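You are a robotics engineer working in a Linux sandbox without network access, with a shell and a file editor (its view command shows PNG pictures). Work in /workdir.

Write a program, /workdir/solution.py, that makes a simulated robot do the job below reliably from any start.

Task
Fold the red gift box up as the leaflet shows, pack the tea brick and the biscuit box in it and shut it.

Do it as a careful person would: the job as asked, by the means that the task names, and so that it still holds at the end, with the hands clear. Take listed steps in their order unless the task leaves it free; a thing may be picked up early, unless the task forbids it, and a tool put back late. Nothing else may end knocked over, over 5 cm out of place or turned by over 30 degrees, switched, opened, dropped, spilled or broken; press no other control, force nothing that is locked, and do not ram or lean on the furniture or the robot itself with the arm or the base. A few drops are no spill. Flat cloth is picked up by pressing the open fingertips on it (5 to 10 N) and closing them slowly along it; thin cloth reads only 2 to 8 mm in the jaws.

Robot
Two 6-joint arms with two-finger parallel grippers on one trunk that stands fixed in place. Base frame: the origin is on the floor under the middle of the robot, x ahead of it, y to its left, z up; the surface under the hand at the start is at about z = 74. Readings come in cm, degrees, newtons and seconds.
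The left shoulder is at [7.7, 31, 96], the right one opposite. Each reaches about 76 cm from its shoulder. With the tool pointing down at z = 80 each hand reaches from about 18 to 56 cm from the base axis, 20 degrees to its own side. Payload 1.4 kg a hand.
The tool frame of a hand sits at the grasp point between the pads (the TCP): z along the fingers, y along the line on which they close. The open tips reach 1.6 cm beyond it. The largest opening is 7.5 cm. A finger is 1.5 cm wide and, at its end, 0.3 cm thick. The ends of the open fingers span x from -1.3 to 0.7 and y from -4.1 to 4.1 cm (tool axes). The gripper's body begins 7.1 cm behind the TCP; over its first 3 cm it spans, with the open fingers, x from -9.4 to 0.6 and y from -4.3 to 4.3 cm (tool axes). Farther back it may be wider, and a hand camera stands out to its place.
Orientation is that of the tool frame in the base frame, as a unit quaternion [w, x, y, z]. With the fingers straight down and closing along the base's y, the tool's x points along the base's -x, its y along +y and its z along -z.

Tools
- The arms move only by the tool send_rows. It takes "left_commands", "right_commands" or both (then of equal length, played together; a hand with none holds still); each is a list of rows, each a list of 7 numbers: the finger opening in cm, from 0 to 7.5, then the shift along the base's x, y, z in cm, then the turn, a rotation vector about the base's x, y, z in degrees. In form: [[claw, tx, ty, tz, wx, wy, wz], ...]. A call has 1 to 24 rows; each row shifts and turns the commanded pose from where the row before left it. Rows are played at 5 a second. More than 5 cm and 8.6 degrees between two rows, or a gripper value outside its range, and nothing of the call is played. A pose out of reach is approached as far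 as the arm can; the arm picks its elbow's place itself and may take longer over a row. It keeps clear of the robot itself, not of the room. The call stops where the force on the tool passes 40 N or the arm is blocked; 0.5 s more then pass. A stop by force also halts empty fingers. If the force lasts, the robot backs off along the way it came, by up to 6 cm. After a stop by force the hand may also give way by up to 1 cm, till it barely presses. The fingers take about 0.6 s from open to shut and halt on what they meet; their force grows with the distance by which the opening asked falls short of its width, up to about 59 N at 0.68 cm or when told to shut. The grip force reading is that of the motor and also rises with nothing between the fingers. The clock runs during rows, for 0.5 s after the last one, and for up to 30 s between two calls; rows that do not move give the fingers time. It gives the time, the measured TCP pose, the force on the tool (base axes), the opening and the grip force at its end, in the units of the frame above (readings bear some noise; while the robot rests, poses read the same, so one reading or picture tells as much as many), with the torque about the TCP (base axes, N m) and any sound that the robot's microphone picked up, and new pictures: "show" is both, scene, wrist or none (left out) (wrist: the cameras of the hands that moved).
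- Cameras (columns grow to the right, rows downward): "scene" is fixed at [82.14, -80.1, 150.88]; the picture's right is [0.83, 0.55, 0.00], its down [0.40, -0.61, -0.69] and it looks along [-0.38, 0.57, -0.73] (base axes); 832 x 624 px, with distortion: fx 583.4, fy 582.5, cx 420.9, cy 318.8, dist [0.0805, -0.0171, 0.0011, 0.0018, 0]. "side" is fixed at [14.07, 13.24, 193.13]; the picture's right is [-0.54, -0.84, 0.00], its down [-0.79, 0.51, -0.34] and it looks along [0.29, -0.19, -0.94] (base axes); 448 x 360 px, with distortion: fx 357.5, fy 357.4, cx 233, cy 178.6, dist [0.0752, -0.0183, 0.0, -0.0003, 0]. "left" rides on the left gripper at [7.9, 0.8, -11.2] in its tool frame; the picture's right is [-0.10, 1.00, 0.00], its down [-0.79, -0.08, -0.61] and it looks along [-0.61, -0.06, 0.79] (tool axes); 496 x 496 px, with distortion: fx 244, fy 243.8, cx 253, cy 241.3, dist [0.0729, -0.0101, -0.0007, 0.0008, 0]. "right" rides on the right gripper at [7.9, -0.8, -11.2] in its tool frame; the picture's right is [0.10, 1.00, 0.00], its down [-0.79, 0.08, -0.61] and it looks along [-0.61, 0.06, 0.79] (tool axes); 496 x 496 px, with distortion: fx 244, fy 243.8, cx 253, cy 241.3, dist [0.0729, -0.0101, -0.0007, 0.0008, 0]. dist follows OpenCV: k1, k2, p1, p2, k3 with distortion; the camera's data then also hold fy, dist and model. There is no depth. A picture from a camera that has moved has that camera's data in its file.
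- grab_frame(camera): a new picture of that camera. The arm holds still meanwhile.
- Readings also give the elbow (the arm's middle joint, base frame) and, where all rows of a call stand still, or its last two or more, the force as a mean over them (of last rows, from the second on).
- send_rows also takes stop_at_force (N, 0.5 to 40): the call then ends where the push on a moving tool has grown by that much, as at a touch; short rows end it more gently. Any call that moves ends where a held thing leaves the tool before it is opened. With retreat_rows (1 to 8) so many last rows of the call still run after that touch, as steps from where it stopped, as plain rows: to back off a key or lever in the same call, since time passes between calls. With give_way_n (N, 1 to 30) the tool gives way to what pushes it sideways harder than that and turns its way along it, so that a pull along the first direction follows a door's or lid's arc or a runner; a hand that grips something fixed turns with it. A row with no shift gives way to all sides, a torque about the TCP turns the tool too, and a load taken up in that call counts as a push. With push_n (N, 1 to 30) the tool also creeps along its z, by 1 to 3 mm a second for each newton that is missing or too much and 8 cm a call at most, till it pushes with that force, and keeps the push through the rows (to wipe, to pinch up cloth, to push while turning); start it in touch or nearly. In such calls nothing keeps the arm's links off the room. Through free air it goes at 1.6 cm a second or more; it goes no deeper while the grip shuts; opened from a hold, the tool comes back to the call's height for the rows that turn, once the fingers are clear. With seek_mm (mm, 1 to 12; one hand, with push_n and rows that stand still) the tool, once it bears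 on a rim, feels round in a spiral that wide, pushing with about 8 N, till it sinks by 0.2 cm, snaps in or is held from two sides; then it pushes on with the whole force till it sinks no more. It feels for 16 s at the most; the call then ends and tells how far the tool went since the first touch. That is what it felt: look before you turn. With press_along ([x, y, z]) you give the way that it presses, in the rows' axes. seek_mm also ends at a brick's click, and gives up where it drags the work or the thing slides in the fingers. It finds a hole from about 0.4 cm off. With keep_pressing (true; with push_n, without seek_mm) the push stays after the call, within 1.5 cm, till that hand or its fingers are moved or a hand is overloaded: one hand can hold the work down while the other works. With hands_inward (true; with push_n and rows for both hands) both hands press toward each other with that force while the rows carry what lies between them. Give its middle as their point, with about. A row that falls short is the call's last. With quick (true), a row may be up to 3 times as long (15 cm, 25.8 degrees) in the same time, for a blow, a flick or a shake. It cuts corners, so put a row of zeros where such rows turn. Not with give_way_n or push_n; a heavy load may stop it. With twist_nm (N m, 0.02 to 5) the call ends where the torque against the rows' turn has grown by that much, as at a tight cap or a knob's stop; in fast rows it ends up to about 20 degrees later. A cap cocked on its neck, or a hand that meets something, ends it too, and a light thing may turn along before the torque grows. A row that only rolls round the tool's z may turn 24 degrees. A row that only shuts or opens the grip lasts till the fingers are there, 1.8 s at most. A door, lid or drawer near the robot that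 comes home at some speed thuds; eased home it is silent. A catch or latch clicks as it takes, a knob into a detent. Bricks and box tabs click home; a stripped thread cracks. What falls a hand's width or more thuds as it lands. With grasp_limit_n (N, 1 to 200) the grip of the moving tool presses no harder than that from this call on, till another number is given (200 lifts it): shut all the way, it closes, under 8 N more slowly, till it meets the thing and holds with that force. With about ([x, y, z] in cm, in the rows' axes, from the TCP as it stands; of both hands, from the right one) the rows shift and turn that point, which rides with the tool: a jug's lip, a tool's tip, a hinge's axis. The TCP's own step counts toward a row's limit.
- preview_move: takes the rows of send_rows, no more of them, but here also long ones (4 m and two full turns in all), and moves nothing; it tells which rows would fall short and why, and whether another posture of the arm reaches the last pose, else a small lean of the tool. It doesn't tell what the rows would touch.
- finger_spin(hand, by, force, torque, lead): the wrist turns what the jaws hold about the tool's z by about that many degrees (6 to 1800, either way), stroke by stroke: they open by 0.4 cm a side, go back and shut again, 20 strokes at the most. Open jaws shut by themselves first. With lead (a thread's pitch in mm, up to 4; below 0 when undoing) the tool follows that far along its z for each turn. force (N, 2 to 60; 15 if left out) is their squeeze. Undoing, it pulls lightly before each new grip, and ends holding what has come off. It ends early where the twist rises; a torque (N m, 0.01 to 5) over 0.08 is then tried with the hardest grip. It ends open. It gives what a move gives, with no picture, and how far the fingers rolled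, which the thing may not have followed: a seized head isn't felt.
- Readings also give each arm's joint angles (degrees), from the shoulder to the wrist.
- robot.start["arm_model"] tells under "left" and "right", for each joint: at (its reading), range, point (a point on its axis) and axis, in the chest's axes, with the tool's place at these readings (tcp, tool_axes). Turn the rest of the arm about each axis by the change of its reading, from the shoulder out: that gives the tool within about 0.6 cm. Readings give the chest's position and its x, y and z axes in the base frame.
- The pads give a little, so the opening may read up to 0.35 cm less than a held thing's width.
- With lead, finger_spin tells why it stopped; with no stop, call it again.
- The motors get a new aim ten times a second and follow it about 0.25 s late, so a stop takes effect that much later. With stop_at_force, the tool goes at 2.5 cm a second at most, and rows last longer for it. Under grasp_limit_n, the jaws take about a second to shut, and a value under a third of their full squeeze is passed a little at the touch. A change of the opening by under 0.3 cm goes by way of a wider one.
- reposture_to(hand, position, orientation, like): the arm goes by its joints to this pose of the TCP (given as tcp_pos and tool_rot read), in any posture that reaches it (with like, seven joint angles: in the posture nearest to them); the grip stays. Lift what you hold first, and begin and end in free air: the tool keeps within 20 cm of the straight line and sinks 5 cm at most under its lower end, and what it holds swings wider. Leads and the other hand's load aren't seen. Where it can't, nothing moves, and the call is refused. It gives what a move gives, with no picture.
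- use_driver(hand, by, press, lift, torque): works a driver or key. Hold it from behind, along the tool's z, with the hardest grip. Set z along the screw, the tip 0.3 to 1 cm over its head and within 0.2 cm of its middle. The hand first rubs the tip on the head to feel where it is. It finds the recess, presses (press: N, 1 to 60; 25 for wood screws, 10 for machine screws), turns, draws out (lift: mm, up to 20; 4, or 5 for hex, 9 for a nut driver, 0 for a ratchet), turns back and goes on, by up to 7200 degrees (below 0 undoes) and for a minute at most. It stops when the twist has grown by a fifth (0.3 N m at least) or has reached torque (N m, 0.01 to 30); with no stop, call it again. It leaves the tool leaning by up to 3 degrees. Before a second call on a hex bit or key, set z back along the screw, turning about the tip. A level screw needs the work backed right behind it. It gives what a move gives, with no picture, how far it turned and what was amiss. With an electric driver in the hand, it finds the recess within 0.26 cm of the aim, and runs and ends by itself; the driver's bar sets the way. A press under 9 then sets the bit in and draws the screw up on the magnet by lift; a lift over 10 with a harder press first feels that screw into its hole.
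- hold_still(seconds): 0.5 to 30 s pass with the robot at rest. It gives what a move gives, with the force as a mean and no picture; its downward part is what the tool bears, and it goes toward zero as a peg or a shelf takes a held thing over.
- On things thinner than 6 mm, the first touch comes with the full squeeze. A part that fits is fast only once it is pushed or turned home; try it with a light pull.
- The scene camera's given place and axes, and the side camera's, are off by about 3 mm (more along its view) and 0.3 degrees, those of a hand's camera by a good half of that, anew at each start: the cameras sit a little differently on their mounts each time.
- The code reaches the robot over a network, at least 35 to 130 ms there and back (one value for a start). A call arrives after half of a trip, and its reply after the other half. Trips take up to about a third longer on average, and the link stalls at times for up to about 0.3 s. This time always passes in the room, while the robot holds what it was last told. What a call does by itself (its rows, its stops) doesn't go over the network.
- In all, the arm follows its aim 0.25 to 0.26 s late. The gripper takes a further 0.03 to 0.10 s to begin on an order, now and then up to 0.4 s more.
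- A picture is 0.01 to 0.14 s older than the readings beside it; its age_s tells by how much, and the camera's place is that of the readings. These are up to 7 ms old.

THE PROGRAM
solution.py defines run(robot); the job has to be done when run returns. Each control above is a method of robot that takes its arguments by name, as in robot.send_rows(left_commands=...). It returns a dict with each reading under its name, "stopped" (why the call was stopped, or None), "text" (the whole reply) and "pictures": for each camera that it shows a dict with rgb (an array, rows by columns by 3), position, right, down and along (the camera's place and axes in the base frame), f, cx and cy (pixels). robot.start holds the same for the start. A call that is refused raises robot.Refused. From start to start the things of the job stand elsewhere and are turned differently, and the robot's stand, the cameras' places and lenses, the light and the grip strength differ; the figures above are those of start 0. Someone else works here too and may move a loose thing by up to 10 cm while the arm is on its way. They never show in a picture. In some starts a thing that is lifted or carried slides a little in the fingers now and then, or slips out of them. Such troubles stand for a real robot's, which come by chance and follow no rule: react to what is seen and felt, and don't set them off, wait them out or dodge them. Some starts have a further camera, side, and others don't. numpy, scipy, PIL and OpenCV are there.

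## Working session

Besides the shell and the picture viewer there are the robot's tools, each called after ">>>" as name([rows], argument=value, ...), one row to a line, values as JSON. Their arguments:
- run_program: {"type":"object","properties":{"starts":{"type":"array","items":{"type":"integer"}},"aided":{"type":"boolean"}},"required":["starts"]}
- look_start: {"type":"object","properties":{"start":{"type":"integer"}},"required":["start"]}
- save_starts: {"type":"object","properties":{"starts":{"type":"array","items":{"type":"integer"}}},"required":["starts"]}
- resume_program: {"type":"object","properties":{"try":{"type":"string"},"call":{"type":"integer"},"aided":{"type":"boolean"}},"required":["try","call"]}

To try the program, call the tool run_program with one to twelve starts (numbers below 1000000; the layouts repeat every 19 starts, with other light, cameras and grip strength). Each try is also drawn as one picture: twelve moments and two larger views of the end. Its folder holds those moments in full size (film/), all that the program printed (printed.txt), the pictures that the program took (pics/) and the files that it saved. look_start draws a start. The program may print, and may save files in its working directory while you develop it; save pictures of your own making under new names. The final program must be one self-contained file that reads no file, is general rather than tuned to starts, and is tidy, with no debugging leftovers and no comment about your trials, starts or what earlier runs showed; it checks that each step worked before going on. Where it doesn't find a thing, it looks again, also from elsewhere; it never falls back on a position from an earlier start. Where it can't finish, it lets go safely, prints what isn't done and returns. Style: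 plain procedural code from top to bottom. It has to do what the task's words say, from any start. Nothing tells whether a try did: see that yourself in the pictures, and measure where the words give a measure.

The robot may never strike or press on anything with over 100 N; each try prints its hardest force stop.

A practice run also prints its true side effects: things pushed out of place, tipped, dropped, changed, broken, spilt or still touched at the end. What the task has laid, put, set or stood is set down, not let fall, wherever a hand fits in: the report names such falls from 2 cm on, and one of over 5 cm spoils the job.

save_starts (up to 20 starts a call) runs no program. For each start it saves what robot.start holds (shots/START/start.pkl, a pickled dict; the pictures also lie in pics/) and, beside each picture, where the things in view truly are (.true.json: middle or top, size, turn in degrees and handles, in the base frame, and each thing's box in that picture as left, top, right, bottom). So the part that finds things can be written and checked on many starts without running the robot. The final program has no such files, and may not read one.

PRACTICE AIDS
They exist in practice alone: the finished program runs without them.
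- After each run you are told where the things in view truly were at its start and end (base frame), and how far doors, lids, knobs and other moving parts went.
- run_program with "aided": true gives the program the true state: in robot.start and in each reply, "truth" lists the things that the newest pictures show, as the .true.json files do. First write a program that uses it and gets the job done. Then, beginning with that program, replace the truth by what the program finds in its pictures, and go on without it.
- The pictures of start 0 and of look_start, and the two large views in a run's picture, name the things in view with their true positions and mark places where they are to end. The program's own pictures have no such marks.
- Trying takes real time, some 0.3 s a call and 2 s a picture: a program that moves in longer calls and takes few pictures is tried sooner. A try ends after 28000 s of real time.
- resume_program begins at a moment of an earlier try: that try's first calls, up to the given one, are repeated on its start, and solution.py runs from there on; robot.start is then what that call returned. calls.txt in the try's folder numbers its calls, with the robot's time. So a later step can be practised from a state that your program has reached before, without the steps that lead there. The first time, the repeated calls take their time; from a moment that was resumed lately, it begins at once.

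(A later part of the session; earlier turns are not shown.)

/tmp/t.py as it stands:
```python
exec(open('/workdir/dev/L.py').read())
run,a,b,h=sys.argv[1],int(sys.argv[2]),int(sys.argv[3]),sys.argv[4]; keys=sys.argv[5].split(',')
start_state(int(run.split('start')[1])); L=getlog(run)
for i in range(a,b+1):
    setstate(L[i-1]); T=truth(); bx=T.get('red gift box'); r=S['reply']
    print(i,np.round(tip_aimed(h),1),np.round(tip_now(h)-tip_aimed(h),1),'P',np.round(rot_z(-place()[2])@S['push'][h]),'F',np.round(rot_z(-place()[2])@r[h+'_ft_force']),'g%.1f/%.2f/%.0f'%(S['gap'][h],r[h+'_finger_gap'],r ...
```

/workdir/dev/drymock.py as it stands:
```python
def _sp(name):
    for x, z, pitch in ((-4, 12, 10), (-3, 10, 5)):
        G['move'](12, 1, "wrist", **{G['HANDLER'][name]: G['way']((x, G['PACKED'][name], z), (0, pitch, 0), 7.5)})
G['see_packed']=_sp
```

```bash
cd /workdir; cat dev/v.py dev/est.py dev/find.py
```

```text
# ---------------------------------------------------------------- the blank
# Box frame: origin under the middle of the floor, x toward the lid, y to the left.
CARD = 0.3


def mirrored(half):
    return half + [(x, -y) for x, y in reversed(half)]


def blank_panels():
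    """name: (parent, point on the crease, its axis, outline when flat)"""
    notch = [(-12.38, -1.12), (-11.59, -0.79), (-11.26, 0.0), (-11.59, 0.79), (-12.38, 1.12)]
    panels = {
        "floor": (None, None, None, mirrored([(-5.9, 9.83), (5.9, 9.83)])),
        "front": ("floor", (-5.9, 0), (0, 1), mirrored([(-12.38, 9.5), (-5.9, 9.5)]) + notch),
        "back": ("floor", (5.9, 0), (0, -1), mirrored([(5.9, 9.5), (12.41, 9.5)])),
        "lid": ("back", (12.41, 0), (0, -1), mirrored([(12.41, 8.7), (23.85, 8.7)])),
        "tuck": ("lid", (23.85, 0), (0, -1),
                 mirrored([(23.85, 8.25), (27.8, 8.25), (28.8, 7.98), (29.53, 7.25), (29.8, 6.25)])),
    }
    ear = [(6.25, 9.5), (6.25, 14.55), (6.65, 14.97), (10.7, 14.97), (12.1, 12.15), (12.1, 9.5)]
    wing = [(12.55, 8.7), (13.0, 9.97), (13.8, 11.27), (15.5, 12.92), (17.75, 14.3), (21.3, 14.3), (23.3, 8.7)]
    for hand, s in SIDE.items():
        for name, parent, y, outline in (
                ("front ear", "front", 9.5, [(-x, y) for x, y in ear]),
                ("back ear", "back", 9.5, ear),
                ("outer", "floor", 9.83, [(-6.04, 9.83), (-6.04, 16.35), (6.04, 16.35), (6.04, 9.83)]),
                ("top", hand + " outer", 16.32, [(-5.6, 16.32), (-5.6, 17.01), (5.6, 17.01), (5.6, 16.32)]),
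                ("inner", hand + " top", 17.01, [(-5.6, 17.01), (-5.35, 23.35), (5.35, 23.35), (5.6, 17.01)]),
                ("wing", "lid", 8.7, wing)):
            panels[hand + " " + name] = (parent, (0, s * y), (s, 0), [(x, s * y) for x, y in outline])
    return panels


PANELS = blank_panels()
NAMES = list(PANELS)


def panel_frames(place, angles):
    """For each panel the turn and shift that take its flat points to the base frame."""
    frames = {"floor": (rot_z(place[2]), np.array([place[0], place[1], TABLE_Z + CARD / 2]))}
    for name, (parent, pivot, axis, _) in PANELS.items():
        if parent:
            a = angles.get(name, 0.0)
            turn = rot_x(a * axis[0]) if axis[0] else rot_y(a * axis[1])
            p = np.array([pivot[0], pivot[1], 0.0])
            r, t = frames[parent]
            frames[name] = (r @ turn, t + r @ (p - turn @ p))
    return frames


def outline_samples(step=0.5):
    """Points along every panel's rim on both faces: panel, point, direction, outward direction."""
    rows = []
    for i, name in enumerate(NAMES):
        poly = np.array(PANELS[name][3], float)
        ahead = np.roll(poly, -1, 0)
        sense = np.sign(np.sum(poly[:, 0] * ahead[:, 1] - poly[:, 1] * ahead[:, 0]))
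        for a, b in zip(poly, ahead):
            length = np.linalg.norm(b - a)
            d = (b - a) / length
            n = max(1, int(round(length / step)))
            for k in range(n):
                for z in (-CARD / 2, CARD / 2):
                    rows.append([i, *(a + d * length * (k + 0.5) / n), z, *d, 0, sense * d[1], -sense * d[0], 0])
    rows = np.array(rows)
    return rows[:, 0].astype(int), rows[:, 1:4], rows[:, 4:7], rows[:, 7:10]


RIM_PANEL, RIM_POINT, RIM_ALONG, RIM_OUT = outline_samples()


def carried(frames, panel, points, shift=True):
    r = np.array([frames[n][0] for n in NAMES])[panel]
    out = np.einsum("nij,nj->ni", r, points)
    return out + np.array([frames[n][1] for n in NAMES])[panel] if shift else out


# ---------------------------------------------------------------- pictures
def make_view(pic):
    """A picture without lens distortion, with its colour measures and its camera."""
    k = np.array([[pic["f"], 0, pic["cx"]], [0, pic.get("fy", pic["f"]), pic["cy"]], [0, 0, 1.0]])
    rgb = cv2.undistort(np.ascontiguousarray(pic["rgb"]), k, np.array(pic.get("dist", np.zeros(5)), float))
    c = cv2.GaussianBlur(rgb.astype(np.float32), (0, 0), 0.7) + 2.0
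    r, g, b = c[..., 0], c[..., 1], c[..., 2]
    red, warm, light = (r - g) / (r + g), (g - b) / (g + b), c.max(2)
    card = (red > 0.35) & (light > 35)
    return {"k": k, "rgb": rgb, "red": red, "warm": warm, "light": light,
            "level": np.median(red[card]) - 0.16 if card.sum() > 300 else 0.29,
            "pos": np.array(pic["position"], float),
            "axes": Rot.from_matrix(np.array([pic["right"], pic["down"], pic["along"]], float).T).as_matrix()}


def to_pixels(k, pos, axes, points):
    c = (points - pos) @ axes
    z = np.maximum(c[..., 2], 1e-3)
    return np.stack([k[0, 0] * c[..., 0] / z + k[0, 2], k[1, 1] * c[..., 1] / z + k[1, 2]], -1), c[..., 2]


def sample(image, uv):
    uv = uv.astype(np.float32)
    if uv.ndim == 2:
        return sample(image, uv[:, None])[:, 0]
    return cv2.remap(image, uv[..., 0], uv[..., 1], cv2.INTER_LINEAR, borderMode=cv2.BORDER_CONSTANT)


def clip_near(points, pos, axes, near=1.5):
    depth = (points - pos) @ axes[:, 2] - near
    if depth.min() > 0:
        return points
    out = []
    for i in range(len(points)):
        if (depth[i - 1] > 0) != (depth[i] > 0):
            out.append(points[i - 1] + (points[i] - points[i - 1]) * depth[i - 1] / (depth[i - 1] - depth[i]))
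        if depth[i] > 0:
            out.append(points[i])
    return np.array(out)


def box_mask(view, pos, axes, frames):
    mask = np.zeros(view["red"].shape, np.uint8)
    for name in NAMES:
        r, t = frames[name]
        flat = np.array(PANELS[name][3], float) @ r[:, :2].T + t
        for z in (-CARD / 2, 0.0, CARD / 2):
            poly = clip_near(flat + z * r[:, 2], pos, axes)
            if len(poly) > 2:
                uv = to_pixels(view["k"], pos, axes, poly)[0]
                cv2.fillPoly(mask, [np.round(uv * 8).astype(np.int32)], 255, cv2.LINE_8, 3)
    return mask


def silhouette(view, pos, axes, frames):
    """The rim points that lie on the box's outline in a view, their pixels and outward normals."""
    world = carried(frames, RIM_PANEL, RIM_POINT)
    uv, depth = to_pixels(view["k"], pos, axes, world)
    d = to_pixels(view["k"], pos, axes, world + 0.1 * carried(frames, RIM_PANEL, RIM_ALONG, False))[0] - uv
    normal = np.stack([d[:, 1], -d[:, 0]], 1) / (np.linalg.norm(d, axis=1, keepdims=True) + 1e-9)
    inward = to_pixels(view["k"], pos, axes, world - 0.5 * carried(frames, RIM_PANEL, RIM_OUT, False))[0] - uv
    normal *= np.where(np.sum(normal * inward, 1) > 0, -1.0, 1.0)[:, None]
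    twin = np.arange(len(uv)) ^ 1
    h, w = view["red"].shape
    keep = (depth > 3) & (np.sum((uv - uv[twin]) * normal, 1) > 0)
    keep &= (uv[:, 0] > 4) & (uv[:, 0] < w - 5) & (uv[:, 1] > 4) & (uv[:, 1] < h - 5)
    index = np.nonzero(keep)[0]
    if len(index):
        mask = box_mask(view, pos, axes, frames)
        free = (sample(mask, uv[index] + 2.2 * normal[index]) < 64) & (sample(mask, uv[index] + 5 * normal[index]) < 64)
        index = index[free]
    return index, uv[index], normal[index]


def find_edges(view, uv, normal, reach):
    """How far along each normal red card gives way to table; nan where it does not."""
    t = np.arange(-reach - 3, reach + 4, dtype=np.float32)
    line = uv[:, None] + normal[:, None] * t[None, :, None]
    red, warm, light = (sample(view[key], line) for key in ("red", "warm", "light"))
    inside, outside = red[:, :-7], red[:, 7:]
    level = view["level"]
    ok = (red[:, 3:-4] >= level) & (red[:, 4:-3] < level) & (inside > level + 0.03) & (outside < level - 0.03)
    ok &= (warm[:, 7:] > view["wood"][1] - 0.065) & (light[:, 7:] > min(45.0, 0.5 * view["wood"][2]))
    a, b = red[:, 3:-4], red[:, 4:-3]
    where = t[3:-4] + (a - level) / np.maximum(a - b, 1e-6)
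    cost = np.where(ok, np.abs(where), np.inf)
    best = np.argmin(cost, 1)
    rows = np.arange(len(uv))
    return np.where(np.isfinite(cost[rows, best]), where[rows, best], np.nan)

# ---------------------------------------------------------------- what is known, and how well
# One state vector holds the errors of both arms (joint offsets, mount of the arm, mount of its
# camera), those of the fixed cameras, the box's place and the angle of every crease.
ARM_AT = {"left": 0, "right": 18}
CAMERA_AT = {"scene": 36, "side": 42}
PLACE_AT = 48
ANGLE_AT = {name: 50 + i for i, name in enumerate(NAMES) if i}
STATE_SIZE = 50 + len(NAMES)
RAD = np.pi / 180
S = {}


def descends(name, root):
    return name == root or (PANELS[name][0] is not None and descends(PANELS[name][0], root))


RIDES_ON = np.array([[descends(name, root) for root in NAMES[1:]] for name in NAMES], float)


def begin(robot):
    arm = [0.7, 0.7, 0.7, 2.8, 2.8, 2.8, 1.2, 0.9, 0.5, 0.3, 0.4, 0.3, 0.17, 0.12, 0.17, 0.2, 0.25, 0.15]
    fixed = [0.4, 0.4, 0.4, 0.3, 0.3, 0.3]
    S.clear()
    S.update(robot=robot, reply=robot.start, load=None, shut=False, clicks=0, tries=0, spot={}, cut_short=set(), x=np.zeros(STATE_SIZE),
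             cov=np.diag(np.array(arm * 2 + fixed * 2 + [2.0, 2.0, 3.0] + [0.05] * (len(NAMES) - 1)) ** 2),
             aim={h: read_pose(robot.start, h) for h in HANDS},
             want={h: read_joints(robot.start, h) for h in HANDS},
             drag={h: np.zeros(6) for h in HANDS},
             push={h: np.zeros(3) for h in HANDS},
             extra={h: np.zeros(3) for h in HANDS},
             gap={h: 7.5 for h in HANDS})


def place():
    return S["x"][PLACE_AT:PLACE_AT + 3]


def angles(x=None):
    x = S["x"] if x is None else x
    return {name: x[i] for name, i in ANGLE_AT.items()}


def expect(index, value, spread):
    """Forget what was known of one figure of the state and put a guess in its place."""
    S["x"][index] = value
    S["cov"][index, :] = S["cov"][:, index] = 0.0
    S["cov"][index, index] = spread ** 2


def loosen_place(cm, degrees):
    for i, spread in enumerate((cm, cm, degrees)):
        S["cov"][PLACE_AT + i, PLACE_AT + i] += spread ** 2


def turned(rotvec):
    return Rot.from_rotvec(np.asarray(rotvec) * RAD).as_matrix()


def joint_slack(hand, q, x):
    """True joint angles less the read ones: offsets, and sag and play under the arm's weight."""
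    points, axes, _, tool = arm_chain(hand, q)
    masses = ((1, (points[1] + points[2]) / 2, 1.3), (2, (points[2] + points[3]) / 2, 1.0),
              (3, (points[3] + points[4]) / 2, 0.45), (5, points[4] + tool @ [0.6, 0, 4.8], 1.1))
    load = np.zeros(6)
    for last, centre, kg in masses:
        arm = centre - points[:last + 1]
        load[:last + 1] += (arm[:, 0] * axes[:last + 1, 1] - arm[:, 1] * axes[:last + 1, 0]) * kg * 0.0981
    slack = np.array([0, 0.05, 0, 0.3, 0.3, 0.3]) * load + np.array([0, 0, 0, 0.13, 0.13, 0.13]) * np.tanh(load / 0.1)
    slack[0] = -0.15 * S["drag"][hand][0]
    return x[ARM_AT[hand]:ARM_AT[hand] + 6] + slack


def arm_mount(hand, x):
    i = ARM_AT[hand]
    r = turned(x[i + 9:i + 12] + [0, -0.7, 0])
    foot = np.array([6.0, 30.0 * SIDE[hand], 96.0])
    return r, foot - r @ foot + x[i + 6:i + 9]


def true_chain(hand, q, x):
    points, axes, pos, tool = arm_chain(hand, q + joint_slack(hand, q, x))
    r, t = arm_mount(hand, x)
    return points @ r.T + t, axes @ r.T, r @ pos + t, r @ tool


def joints_for(hand, pos, tool):
    """The joint readings at which the tool truly has this pose."""
    r, t = arm_mount(hand, S["x"])
    q = inverse(hand, r.T @ (pos - t), r.T @ tool)
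    return q - joint_slack(hand, q, S["x"])


def hand_pose(hand):
    """Where the tool truly is now."""
    return true_chain(hand, inverse(hand, *read_pose(S["reply"], hand)), S["x"])[2:]


def screws(points, axes):
    """Twists (per degree) of turns about axes through points, one to a column."""
    return np.vstack([np.cross(points, axes).T, np.asarray(axes).T]) * RAD


def shifts(axes):
    return np.vstack([np.asarray(axes).T, np.zeros((3, len(axes)))])


def view_pose(view, x, wobble):
    """A camera's true place and axes, and how they move with the state and with its own wobble."""
    name = view["name"]
    moves = np.zeros((6, STATE_SIZE))
    if name in HANDS:
        i = ARM_AT[name]
        points, axes, tcp, tool = true_chain(name, view["q"], x)
        pos = tcp + tool @ (view["mount pos"] + x[i + 12:i + 15])
        frame = tool @ turned(x[i + 15:i + 18]) @ view["mount axes"]
        moves[:, i:i + 18] = np.hstack([screws(points, axes), shifts(np.eye(3)), screws([points[0]] * 3, np.eye(3)),
                                        shifts(tool.T), screws([pos] * 3, tool.T)])
    else:
        i = CAMERA_AT[name]
        pos, frame = view["pos"] + x[i:i + 3], turned(x[i + 3:i + 6]) @ view["axes"]
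        moves[:, i:i + 6] = np.hstack([shifts(np.eye(3)), screws([pos] * 3, np.eye(3))])
    own = np.hstack([shifts(np.eye(3)), screws([pos] * 3, np.eye(3))])
    return pos + wobble[:3], turned(wobble[3:]) @ frame, moves, own


def views_of(reply):
    views = []
    for name, pic in reply["pictures"].items():
        view = make_view(pic)
        view.update(name=name, shown=0, found=0)
        view["wobble"] = np.array([0.06] * 3 + [0.13] * 3) if name in HANDS else np.full(6, 0.01)
        if name in HANDS:
            pos, tool = read_pose(reply, name)
            view.update({"q": inverse(name, pos, tool), "mount pos": tool.T @ (view["pos"] - pos),
                         "mount axes": tool.T @ view["axes"]})
        view["wood"] = wood_colour(view)
        views.append(view)
    return views


def edge_terms(view, x, wobble, cov, least, most):
    """Offsets between the box's outline and the picture's edges, and their derivatives."""
    pos, axes, moves, own = view_pose(view, x, wobble)
    frames = panel_frames(x[PLACE_AT:PLACE_AT + 3], angles(x))
    index, uv, normal = silhouette(view, pos, axes, frames)
    if len(index) < 4:
        return None
    panel = RIM_PANEL[index]
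    world = carried(frames, panel, RIM_POINT[index])
    c = (world - pos) @ axes
    g = np.stack([normal[:, 0], normal[:, 1], -np.sum(normal * c[:, :2], 1) / c[:, 2]], 1)
    g = (g * view["k"][0, 0] / c[:, 2:]) @ axes.T
    wrench = np.hstack([g, np.cross(world, g)])
    jac = -wrench @ moves
    jac[:, PLACE_AT:PLACE_AT + 3] = wrench @ np.hstack([shifts(np.eye(3)[:2]), screws([frames["floor"][1]], [[0, 0, 1]])])
    pivots = [frames[n][0] @ [*PANELS[n][1], 0] + frames[n][1] for n in NAMES[1:]]
    creases = [frames[n][0] @ [*PANELS[n][2], 0] for n in NAMES[1:]]
    jac[:, PLACE_AT + 3:] = (wrench @ screws(pivots, creases)) * RIDES_ON[panel]
    doubt = np.sqrt(np.sum((jac @ cov) * jac, 1))
    reach = np.clip(3 * doubt + 2, least, most)
    offset = find_edges(view, uv, normal, int(np.ceil(reach.max())))
    ok = np.abs(np.nan_to_num(offset, nan=1e3)) <= reach
    shown = np.all([np.abs(sample(evidence(view, "box"), uv + side * normal)) > 0.5 for side in (-4, 4)], 0)
    view["shown"], view["found"] = shown.sum(), np.sum(shown & ok & (np.abs(offset) < 1.5))
    return offset[ok], jac[ok], -wrench[ok] @ own, reach[ok]


def fit_views(views, steps=(60, 45, 30, 20, 12, 8, 5, 3, 3)):
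    """Bring the state into line with the outline of the box in these views. Returns the share of it found."""
    n = STATE_SIZE
    size = n + 6 * len(views)
    prior = np.zeros((size, size))
    prior[:n, :n] = np.linalg.inv(S["cov"])
    prior[n:, n:] = np.diag(np.concatenate([v["wobble"] for v in views]) ** -2.0)
    start = np.r_[S["x"], np.zeros(size - n)]
    x = start.copy()
    for most in steps:
        info, pull = prior.copy(), prior @ (start - x)
        for k, view in enumerate(views):
            own = slice(n + 6 * k, n + 6 * k + 6)
            terms = edge_terms(view, x[:n], x[own], S["cov"], 3, most)
            if terms:
                offset, jac, jac_own, reach = terms
                full = np.zeros((len(offset), size))
                full[:, :n], full[:, own] = jac, jac_own
                scale = np.maximum(reach / 4, 0.7)
                weight = 0.15 / (scale ** 2 + offset ** 2)
                info += full.T @ (full * weight[:, None])
                pull += full.T @ (weight * offset)
        x += np.linalg.solve(info, pull)
    S["x"], S["cov"] = x[:n], np.linalg.inv(info)[:n, :n]
    return sum(view["found"] for view in views) / max(sum(view["shown"] for view in views), 1)

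# ---------------------------------------------------------------- finding things on the table
ITEMS = {"tea brick": np.array([9.0, 5.2, 2.0]), "biscuit box": np.array([10.5, 4.8, 1.9])}
HANDLER = {"tea brick": "left", "biscuit box": "right"}
CELL = 0.5
MAP_X, MAP_Y = np.meshgrid(np.arange(10, 90, CELL), np.arange(-62, 62, CELL), indexing="ij")
CORNERS = np.array([[x, y, z] for x in (-0.5, 0.5) for y in (-0.5, 0.5) for z in (-0.5, 0.5)])


def camera_of(view):
    return view["k"], *view_pose(view, S["x"], np.zeros(6))[:2]


def from_above(view, image, height):
    """An image laid out on the map of the table; zero where the camera does not look."""
    uv, depth = to_pixels(*camera_of(view), np.stack([MAP_X, MAP_Y, np.full_like(MAP_X, TABLE_Z + height)], -1))
    return sample(image, np.clip(uv, -50, 5000)) * (depth > 3)


def wood_colour(view):
    table = (MAP_X > 27) & (MAP_X < 75) & (np.abs(MAP_Y) < 52)
    colours = np.stack([from_above(view, view[key], 0)[table] for key in ("red", "warm", "light")], 1)
    colours = colours[(colours[:, 0] < min(view["level"] - 0.04, 0.33)) & (colours[:, 2] > 40)]
    if len(colours) < 60:
        return np.array([0.13, 0.2, 100])
    return np.median(colours[colours[:, 1] > np.percentile(colours[:, 1], 80) - 0.07], 0)


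def evidence(view, name):
    """For each pixel: 1 where it has the thing's colour, -1 where it has not, 0 where the robot may hide it."""
    if name in view:
        return view[name]
    red, warm = view["red"] - view["wood"][0], view["warm"] - view["wood"][1]
    pale, green = -(red + warm) / 0.12, 0.6 * warm - red
    if name == "tea brick":
        value = (pale - 0.5) / 0.25 - 9 * (np.abs(red - warm) > 0.07)
    elif name == "biscuit box":
        value = (green - 0.105) / 0.04
    else:
        value = (view["red"] - view["level"]) / 0.05
    hidden = (pale > (0.9 if name == "box" else 1.6)) | (view["light"] < np.where(pale > 0.25, 0.5 * view["wood"][2], 14))
    hidden &= (green < 0.105) & (view["red"] < view["level"])
    view[name] = (np.clip(value, -1, 1) * ~hidden).astype(np.float32)
    return view[name]


def best_match(views, name, height, outlines, yaws, region):
    """The place where flat outlines agree best with the views, and the share of them that is seen there."""
    maps = np.array([from_above(view, evidence(view, name), height) for view in views])
    weights = np.array([0.6 if view["name"] in HANDS else 1.0 for view in views])[:, None, None]
    merged = np.sum(maps * weights, 0) / np.maximum(np.sum(np.abs(maps) * weights, 0), 0.6)
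    half = int(max(np.abs(outline).max() for outline in outlines) * 1.2 / CELL) + 6
    best = (-np.inf, None)
    for yaw in yaws:
        inside = np.zeros((2 * half + 1, 2 * half + 1), np.uint8)
        for outline in outlines:
            cells = np.asarray(outline) @ rot_z(yaw)[:2, :2].T / CELL + half
            cv2.fillPoly(inside, [np.round(cells[:, ::-1] * 8).astype(np.int32)], 1, cv2.LINE_8, 3)
        ring = cv2.dilate(inside, np.ones((11, 11), np.uint8)) - cv2.dilate(inside, np.ones((3, 3), np.uint8))
        kernel = (inside / inside.sum() - ring / ring.sum()) / 2
        score = cv2.filter2D(merged.astype(np.float32), -1, kernel.astype(np.float32), borderType=cv2.BORDER_CONSTANT) * region
        at = np.unravel_index(np.argmax(score), score.shape)
        if score[at] > best[0]:
            best = (score[at], np.array([MAP_X[at], MAP_Y[at], yaw]))
    return best


def find_blank(views):
    return best_match(views, "box", CARD, [PANELS[name][3] for name in NAMES], np.arange(-88, 89, 4), MAP_X < 65)


def find_item(views, name):
    size, near = ITEMS[name], np.hypot(MAP_X - 6, MAP_Y - 30 * SIDE[HANDLER[name]]) < 76
    return best_match(views, name, 0.7 * size[2], [CORNERS[[0, 2, 6, 4], :2] * size[:2]], np.arange(-90, 90, 10), near)


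def outline_score(camera, image, corners, band):
    """How well a brick with these corners fills its outline in a picture, and nothing outside it."""
    uv, depth = to_pixels(*camera, corners)
    hull = cv2.convexHull(uv.astype(np.float32))[:, 0]
    sides = np.roll(hull, -1, 0) - hull
    lengths = np.linalg.norm(sides, axis=1) + 1e-6
    outward = np.c_[sides[:, 1], -sides[:, 0]] / lengths[:, None]
    outward *= np.sign(np.sum(outward * (hull - hull.mean(0))))
    reach = np.array([-1, -0.6, -0.2, 0.2, 0.6, 1]) * max(band * camera[0][0, 0] / depth.mean(), 2.0)
    points = hull[:, None, None] + sides[:, None, None] * np.linspace(0.04, 0.96, 16)[:, None, None]
    points = points + outward[:, None, None] * reach[:, None]
    values = sample(image, np.clip(points, -50, 5000).reshape(-1, 6, 2)).reshape(len(hull), -1, 6)
    return float(lengths @ np.mean(values * -np.sign(reach), (1, 2)) / lengths.sum())


def fit_item(views, name, pose_of, units):
    """Adjust the figures of which pose_of makes an item's middle and axes. Returns them and their score."""
    pictures = [(camera_of(view), evidence(view, name)) for view in views]

    def misfit(figures, band):
        middle, axes = pose_of(figures * units)
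        corners = middle + (CORNERS * ITEMS[name]) @ axes.T
        return 0.002 * figures @ figures - np.mean([outline_score(*picture, corners, band) for picture in pictures])

    figures = np.zeros(len(units))
    for band in (1.8, 0.8, 0.35):
        simplex = figures + np.vstack([np.zeros(len(units)), np.eye(len(units))]) * band / 2
        result = minimize(misfit, figures, (band,), "Nelder-Mead", options={"initial_simplex": simplex, "xatol": 0.02, "fatol": 0.002})
        figures = result.x
    return figures * units, -result.fun


def refine_item(views, name, spot):
    def lying(change):
        return np.r_[spot[:2] + change[:2], TABLE_Z + ITEMS[name][2] / 2], rot_z(spot[2] + change[2])

    change, score = fit_item(views, name, lying, np.array([1.0, 1.0, 10.0]))
    return score, spot + change


def cover(views, changes):
    """The red that the box would cover with these figures of the state changed, less the rest that it would cover."""
    x = S["x"].copy()
    x[list(changes)] = list(changes.values())
    frames, total = panel_frames(x[PLACE_AT:PLACE_AT + 3], angles(x)), 0.0
    for view in views:
        k, pos, axes = camera_of(view)
        pixel = np.linalg.norm(frames["floor"][1] - pos) / k[0, 0]
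        total += cv2.mean(evidence(view, "box") * box_mask(view, pos, axes, frames))[0] / 255 * view["red"].size * pixel ** 2
    return total
```

```bash
cd /workdir; python3 dev/dry.py 3 2>&1 | tail -15; grep -n "force\|stopped\|held back\|: " runs/066_start85/log.txt | head -20; python3 /tmp/t.py 066_start85 166 180 right F,LFe,RFe
```

```text
dry calls 346 time 708
CARD 0.4 right grip right front ear 88 of 2 | press(other(hand), (-0.3, -5.2 * s), (0, 27, 9 * s), 15)
CARD 0.4 right grip right front ear 88 of 7 | move(14, **both(lambda h: [raised(h, 0), raised_to(h, 9.5)]))
BEAM 2.9 left grip 4 of 5 | move(8, **{hand: behind(low, out=1.6)})
EASED grip_ear 1054 left 1.9 (10, 72, 36, 87, 86, 10)
EASED grip_ear 1055 left 1.9 (10, 72, 36, 87, 86, 10)
121:front: stopped in row 2 (right hand): the force on the tool passed its limit at 40 N (the readings are from after the stop); the commanded pose is now the measured one
167:right outer: stopped in row 5 (right hand): the force on the tool passed its limit at 40 N (the readings are from after the stop); the commanded pose is now the measured one
166 [-9.2 -2.9  7. ] [-0.2  0.1 -0.2] P [0. 0. 0.] F [ 1.  1. -1.] g0.0/0.00/43 F=23 LFe=0 RFe=0 (38.2, 10.2, 74.3, -3.0, 1)
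167 [-9.2 -2.9  7. ] [-0.2  0.1 -0.2] P [0. 0. 0.] F [ 1.  1. -1.] g0.0/0.00/43 F=23 LFe=0 RFe=0 (38.2, 10.2, 74.2, -3.0, 0)
168 [-9.2 -2.9  9.5] [-0.1  0.2 -0.1] P [0. 0. 0.] F [ 1.  1. -3.] g0.0/0.00/43 F=23 LFe=0 RFe=0 (38.2, 10.2, 74.2, -3.0, 0)
169 [ -3.1 -20.8  17. ] [-0.1  0.1 -0. ] P [0. 0. 0.] F [2. 2. 0.] g0.0/0.00/43 F=23 LFe=0 RFe=0 (38.2, 10.2, 74.2, -3.0, 0)
170 [ 2.8 -4.7  8. ] [ 0.1  0.1 -0. ] P [0. 0. 0.] F [-4. -3.  0.] g0.0/0.00/43 F=23 RFe=0 (38.2, 10.2, 74.2, -3.0, 0)
171 [ 2.6 -4.5  1.3] [-0.  -0.1 -0.1] P [0. 0. 0.] F [ 1. -1.  1.] g0.0/0.00/43 F=23 RFe=0 (38.2, 10.2, 74.2, -3.0, 0)
172 [ 2.6 -4.5  0.5] [-0.4 -0.3 -0.1] P [ 0.  0. -3.] F [1. 1. 6.] g0.0/0.00/43 F=23 RFe=0 (38.2, 10.2, 74.1, -3.0, 0)
173 [ 2.6 -4.5  0.5] [-0.7 -0.6 -0.8] P [  0.   0. -22.] F [ 1. -4. 26.] g0.0/0.00/43 F=23 RFe=0 (38.2, 10.2, 74.1, -3.0, 0)
174 [ 2.6 -4.5  0.5] [-0.7 -0.6 -0.8] P [  0.   0. -22.] F [-1. -5. 28.] g0.0/0.00/43 F=23 LFe=0 RFe=0 (38.2, 10.2, 74.1, -3.0, 0)
175 [ 2.6 -4.5  0.5] [-0.7 -0.6 -0.8] P [  0.   0. -22.] F [-0. -3. 28.] g0.0/0.00/43 F=23 LFe=0 RFe=0 (38.2, 10.2, 74.1, -3.0, 0)
176 [ 2.  -4.5  0.5] [0. 0. 0.] P [0. 0. 0.] F [ 0. -1. -0.] g0.0/0.00/0 F=23 LFe=0 RFe=0 (38.3, 10.2, 74.1, -3.0, 0)
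177 [ 2.  -4.5  0.5] [-0.1  0.7  0.6] P [0. 0. 0.] F [-0.  1.  4.] g3.0/2.92/0 F=23 LFe=0 RFe=0 (38.4, 10.1, 74.1, -3.0, 0)
178 [ 1.9 -4.4  9.5] [-0.4 -0.4 -0.8] P [0. 0. 0.] F [ 2.  1. -1.] g3.0/3.02/0 F=25 LFe=0 RFe=0 (38.5, 10.0, 74.2, -3.0, 0)
179 [ -3.3 -20.8  17. ] [ 0.  -0.6 -0.6] P [0. 0. 0.] F [1. 1. 0.] g3.0/3.02/0 F=25 LFe=0 RFe=0 (38.5, 10.0, 74.2, -3.0, 0)
180 [ 2.8 -4.7  8. ] [-0.  -0.8 -0.7] P [0. 0. 0.] F [-3. -3.  0.] g0.0/0.00/43 F=25 RFe=0 (38.5, 10.0, 74.2, -3.0, 0)
```

```bash
cd /workdir; cat runs/066_start85/log.txt | cut -c1-200 | sed -n 1,140p
```

```text
   round blank 81.6 33.0 12.0 -40.0  
#1 look 0.98 [ 33.1  11.2 -38.8] ([32.7, 11.3], -39.0, 0) 
#2 look 0.94 [ 33.   11.2 -38.8] ([32.7, 11.3], -39.0, 0) 
   shares 95.3 91.5  
#3 look 0.97 [ 33.   11.2 -38.8] ([32.7, 11.3], -39.0, 0) 
   shares 95.8 98.3  
#4 look 0.94 [ 33.   11.2 -38.8] ([32.7, 11.3], -39.0, 0) 
   shares 94.9 92.4  
#5 look 0.95 [ 33.   11.2 -38.8] ([32.7, 11.3], -39.0, 0) 
   shares 93.5 98.5  
#7 look 0.98 [ 33.   11.2 -38.9] ([32.7, 11.3], -39.0, 0) 
   shares 97.3 100.0  
#8 look 0.98 [ 33.   11.2 -38.9] ([32.7, 11.3], -39.0, 0) 
   shares 97.6 98.7  
#9 look 0.98 [ 33.   11.2 -38.9] ([32.7, 11.3], -39.0, 0) 
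   shares 98.3 97.3  
#10 look 0.98 [ 33.   11.2 -38.9] ([32.7, 11.3], -39.0, 0) 
   shares 97.9 98.4  
   round tea brick 86.5 54.0 37.0 -80.0  
#13 tea brick 0.65 [ 54.6  36.8 -77.8] [0.3 0.  0.2]
 #15 l [ 0.8 33.5  0.9] [-0.1  0.  -0.1] [0. 0. 0.] F [-1. -0.  1.] g7.50 
 #17 l [ 0.8 33.5  2.4] [-0.3 -0.3 -0.9] [0. 0. 0.] F [ 2.  4. -2.] g5.15 
   round biscuit box 92.4 33.5 -18.0 80.0  
#24 biscuit box 0.88 [ 33.7 -18.   77. ] [ 0.4  0.  -0. ]
 #26 r [ 18.8 -22.3   0.9] [-0.2 -0.4 -0.3] [0. 0. 0.] F [ 1. -0.  1.] g7.49 
 #28 r [ 18.8 -22.3   2.4] [-0.  -0.1 -0.1] [0. 0. 0.] F [-1.  0. -2.] g4.56 
== pry inner #33 t=77
   ends 8.3 15.0 11.0 10.0  
#34 look 0.91 [ 33.   11.2 -38.9] ([32.7, 11.3], -39.0, 0) 
   shares 90.7 87.7 94.7  
   clamp right -0.6 -0.3 0.1 -0.1 1.4  
   span -0.4 -0.3 -0.0  
   span -0.6 -0.3 -0.0  
   span -0.7 -0.3 0.0  
   span -0.6 -0.3 -0.0  
   span -0.7 -0.3 -0.1  
#45 look 0.99 [36.4 11.1 -2.4] ([36.2, 11.2], -2.0, 0) 
   shares 99.2 97.5 98.3  
   ends 8.3 15.0 2.0 1.0  
#46 look 0.96 [36.4 11.1 -2.5] ([36.2, 11.2], -2.0, 0) 
   shares 96.7 94.5 96.5  
   clamp right 0.7 -0.3 0.1 0.2 0.5  
   span -0.6 -0.3 -0.0  
#53 look 0.97 [36.8 11.2 -2.6] ([36.6, 11.3], -3.0, 0) 
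   shares 99.6 93.3 95.8  
   ends 8.3 15.0 2.0 1.0  
#54 look 0.97 [36.8 11.2 -2.7] ([36.6, 11.3], -3.0, 0) 
   shares 98.5 93.6 97.3  
   clamp right 0.8 -0.3 0.0 0.2 0.5  
   span -0.5 -0.3 -0.0  
#61 look 0.98 [37.  10.9 -2.9] ([36.7, 11.0], -3.0, 0) 
   shares 99.3 95.0 97.4  
   ends 8.3 15.0 2.0 1.0  
#62 look 0.97 [37.  10.9 -2.9] ([36.7, 11.0], -3.0, 0) 
   shares 99.2 93.6 96.4  
   clamp right 1.0 -0.3 0.0 0.2 0.5  
   span -0.6 -0.3 0.0  
#69 look 0.98 [37.2 11.2 -2.3] ([37.0, 11.3], -2.0, 0) 
   shares 99.2 96.1 97.5  
   ends 8.3 15.0 2.0 1.0  
#70 look 0.97 [37.2 11.3 -2.3] ([37.0, 11.3], -2.0, 0) 
   shares 98.1 91.9 97.3  
   clamp right 0.8 -0.3 0.1 0.2 0.5  
   span -0.6 -0.3 -0.0  
#77 look 0.98 [37.3 11.  -2.4] ([37.0, 11.1], -2.0, 0) 
   shares 98.2 97.1 96.6  
   pry 6.4 7.7 Ri=1 Li=1 Rt=2 Lt=1 Ro=2 Lo=2 
   pry 14.2 18.7 Li=5 Ri=7 Lt=5 Rt=7 Lo=2 Ro=2 
   pry 23.8 27.2 Li=10 Ri=13 Lt=10 Rt=13 Lo=2 
   pry 31.2 36.8 Li=16 Ri=20 Lt=16 Rt=17 
   pry 40.8 45.5 Li=25 Ri=30 Lt=17 Rt=17 
   pry 47.6 45.1 Ri=30 Li=33 Rt=17 Lt=17 
#90 look 0.96 [37.8 10.9 -2.9] ([37.5, 10.9], -3.0, 0) Lt 3/4 Li 15/12 Rt 3/4 Ri 14/12
== pry back ear #90 t=165
   ends 8.3 15.0 2.0 1.0 Li=12 Ri=12 Lt=4 Rt=4 
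#91 look 0.93 [37.8 10.9 -2.9] ([37.5, 10.9], -3.0, 0) Lt 3/4 Li 15/12 Rt 3/4 Ri 13/12
   shares 92.0 93.7 92.8 Lt=4 Rt=4 Li=12 Ri=12 
   clamp right 0.7 -0.3 0.1 0.2 0.5 Rt=4 Lt=4 Ri=12 Li=12 
   span -0.7 -0.2 -0.0 Lt=4 Rt=4 Li=12 Ri=12 
#98 look 0.96 [37.8 10.9 -2.7] ([37.6, 10.9], -3.0, 0) Lt 3/4 Li 15/12 Rt 3/4 Ri 13/12
   shares 93.9 97.1 98.3 Li=12 Lt=4 Rt=4 Ri=12 
   ends 8.3 15.0 2.0 1.0 Li=12 Lt=4 Rt=4 Ri=12 
#99 look 0.93 [37.8 10.9 -2.8] ([37.6, 10.9], -3.0, 0) Lt 3/4 Li 16/12 Rt 3/4 Ri 13/12
   shares 91.4 94.5 93.6 Lt=4 Rt=4 Li=12 Ri=12 
   clamp right 0.9 -0.3 0.0 0.2 0.5 Rt=4 Lt=4 Ri=12 Li=12 
   span -0.6 -0.2 0.0 Lt=4 Rt=4 Li=12 Ri=12 
#106 look 0.96 [37.9 10.5 -2.7] ([37.6, 10.5], -3.0, 0) Lt 3/4 Li 16/12 Rt 3/4 Ri 13/12
   shares 95.0 95.0 97.4 Li=12 Lt=4 Rt=4 Ri=12 
   ends 8.3 15.0 2.0 1.0 Li=12 Lt=4 Rt=4 Ri=12 
#107 look 0.92 [37.9 10.5 -2.7] ([37.6, 10.5], -3.0, 0) Lt 3/4 Li 16/12 Rt 3/4 Ri 13/12
   shares 90.9 94.5 93.0 Rt=4 Lt=4 Ri=12 Li=12 
   clamp right 0.0 -0.3 0.1 0.2 0.5 Rt=4 Lt=4 Ri=12 Li=12 
   span -0.6 -0.2 -0.0 Lt=4 Rt=4 Li=12 Ri=12 
#114 look 0.96 [38.  10.4 -2.6] ([37.8, 10.4], -3.0, 0) Lt 3/4 Li 16/12 Rt 3/4 Ri 13/12
   shares 94.6 97.1 97.5 Li=12 Lt=4 Rt=4 Ri=12 
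   ends 8.3 15.0 2.0 1.0 Li=12 Lt=4 Rt=4 Ri=12 
#115 look 0.93 [38.  10.4 -2.6] ([37.8, 10.4], -3.0, 0) Lt 3/4 Li 16/12 Rt 3/4 Ri 13/12
   shares 92.3 91.2 94.6 Rt=4 Lt=4 Ri=12 Li=12 
   clamp right -0.7 -0.3 0.0 0.2 0.5 Lt=4 Rt=4 Li=12 Ri=12 
   span -0.6 -0.2 -0.0 Lt=4 Rt=4 Li=12 Ri=12 
#122 look 0.96 [38.1 10.3 -2.4] ([37.9, 10.4], -2.0, 0) Lt 3/4 Li 16/12 Rt 3/4 Ri 13/12
   shares 94.7 97.8 97.4 Li=12 Lt=4 Rt=4 Ri=12 
   pry 6.0 12.5 LBe=5 RBe=12 Lt=4 Rt=4 Li=12 Ri=12 
   pry 15.3 23.8 LBe=15 RBe=23 Lt=4 Rt=4 Li=12 Ri=12 
   pry 23.7 20.2 RBe=19 LBe=23 Rt=4 Lt=4 Ri=12 Li=12 
   pry 32.3 38.2 LBe=32 RBe=36 Lt=4 Rt=4 Li=12 Ri=12 
#133 look 0.94 [38.3 10.4 -3.1] ([38.0, 10.5], -3.0, 0) LBe 11/12 Lt 3/4 Li 16/12 RBe 15/15 Rt 3/4 Ri 13/12
== crease_back_ear left #133 t=229
   doubt left back ear 92.0 0.0 -2.1 -3.6 -5.5 -14.4 -30.4 -47.6 -61.2 -71.6 Li=12 Ri=12 Rt=4 Lt=4 LBe=93 RBe=15 
#144 look 0.96 [38.3 10.5 -3. ] ([38.0, 10.5], -3.0, 0) LBe 95/93 Lt 3/4 Li 16/12 RBe 15/15 Rt 3/4 Ri 13/12
== crease_back_ear right #144 t=250
   doubt right back ear 92.0 0.0 -5.0 -8.9 -11.2 -15.9 -24.6 -32.4 -38.2 -41.6 Li=12 Ri=12 Lt=4 Rt=4 LBe=93 RBe=93 
#155 look 0.96 [38.3 10.5 -3. ] ([38.0, 10.5], -3.0, 0) LBe 95/93 Lt 3/4 Li 16/12 RBe 95/93 Rt 3/4 Ri 13/12
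== loosen_front left #155 t=274
   eased grip_ear 1047 left [13. 72. 24. 95. 90. 13.] 2.3
   pinch back ear 23.0 LBe=91 Lt=4 Li=12 Rt=4 
   tipped LBe=91 F=58 Lo=2 Lt=4 Ro=2 Li=12 Rt=4 58
   doubt front 26.0 0.0 -54.3 -100.2 Ri=12 Li=12 Rt=4 Lt=4 RBe=93 LBe=90 F=23 
#169 look 0.95 [38.5 10.2 -3.4] ([38.2, 10.2], -3.0, 0) F 23/23 LBe 95/90 Lt 3/4 Li 16/12 RBe 95/93 Rt 3/4 Ri 13/12
== crease_front_wall left #169 t=302
front: stopped in row 2 (right hand): the force on the tool passed its limit at 40 N (the readings are from after the stop); the commanded pose is now the measured one
   doubt front 23.4 0.0 -55.3 -93.3 Ri=12 Li=12 Rt=4 Lt=4 RBe=93 LBe=90 F=25 
#179 look 0.94 [38.8 10.  -3.4] ([38.5, 10.0], -3.0, 0) F 26/25 LBe 94/90 Lt 3/4 Li 16/12 RBe 95/93 Rt 3/4 Ri 13/12
== crease_front_wall left #179 t=320
 #186 l [-8.   5.1  2.2] [ 0.3 -0.1  0.5] [3. 0. 0.] F [-5.  0.  0.] g7.49 F=27 RBe=93 Rt=4 Lt=4 Ri=12 Li=12
 #187 l [-7.8  5.3  3. ] [ 0.6 -0.2  0.5] [ 7. -2. -5.] F [-6.  0.  0.] g7.49 F=36 RBe=93 Rt=4 Lt=4 Ri=12 Li=12
 #188 l [-7.2  5.3  4.3] [ 1.1 -0.2  0.6] [ 9. -2. -8.] F [-2. -1. -3.] g7.49 F=50 RBe=93 Rt=4 Lt=4 Ri=12 Li=12
 #189 l [-6.3  5.3  5.3] [ 0.1 -0.  -0.1] [ 8. -2. -9.] F [-2. -1. -4.] g7.49 RBe=93 F=51 Rt=4 Lt=4 Ri=12 Li=12
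 #190 l [-5.   5.2  5.8] [-0.8  0.  -0.7] [ 5. -1. -6.] F [-6. -0. -0.] g7.49 RBe=93 F=54 Rt=4 Lt=4 Ri=12 Li=12 LBe=90
 #191 l [-3.7  5.1  6.1] [-1.4  0.1 -0.8] [ 4. -0. -2.] F [-6.  0. -0.] g7.49 RBe=93 F=62 Rt=4 Lt=4 Ri=12 LBe=90 Li=12
 #192 l [-2.4  5.   6. ] [-0.4  0.1 -0.1] [ 5.  0. -2.] F [-7.  1. -3.] g7.49 RBe=93 F=84 Rt=4 Lt=4 LBe=90 Ri=12 Li=12
 #193 l [-1.   4.8  5.6] [0.  0.1 0. ] [ 5. -0. -4.] F [-8.  1.  3.] g7.49 RBe=93 F=104 Rt=4 LBe=90 Lt=4 Ri=12 Li=12
 #194 l [0.2 4.8 5.1] [ 0.2  0.1 -0.1] [ 5. -0. -5.] F [-6.  0.  3.] g7.49 RBe=93 F=122 LBe=90 Rt=4 Lt=4 Ri=12 Li=12
 #195 l [1.2 4.8 4.4] [ 0.2  0.1 -0.1] [ 5. -0. -6.] F [-7. -0.  5.] g7.49 RBe=93 F=136 LFe=-2 RFe=-2 LBe=90 Rt=4 Lt=4 Ri=12 Li=12
 #196 l [2.  4.8 3.4] [-0.3  0.2  0.4] [ 5. -0. -9.] F [-6.  2. 13.] g7.49 RBe=93 F=142 LFe=-13 RFe=-13 LBe=90 Rt=4 Lt=4 Ri=12 Li=12
 #197 l [2.  4.8 3.4] [-0.1  0.1  0.1] [  6.  -1. -12.] F [-5.  2. 12.] g7.49 RBe=93 F=145 LFe=-22 LBe=90 RFe=-22 Rt=4 Lt=4 Ri=12 Li=12
   doubt front 86.6 0.0 -79.6 -203.4 -314.6 -408.3 -484.3 -530.1 -546.7 -532.5 Ri=12 RFe=-13 Li=12 LFe=-13 Rt=4 Lt=4 RBe=93 LBe=90 F=88 
#201 look 0.92 [38.8 10.1 -3.6] ([38.6, 10.1], -4.0, 0) F 90/88 LFe -13/-13 LBe 94/90 Lt 3/4 Li 16/12 RFe -14/-13 RBe 95/93 Rt 3/4 Ri 14/12
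== crease_front_ear left #201 t=360
   pinch left front ear 20.0 LFe=21 Rt=4 Ri=12 RFe=-13 Lt=4 Li=12 RBe=93 F=93 LBe=90 
```

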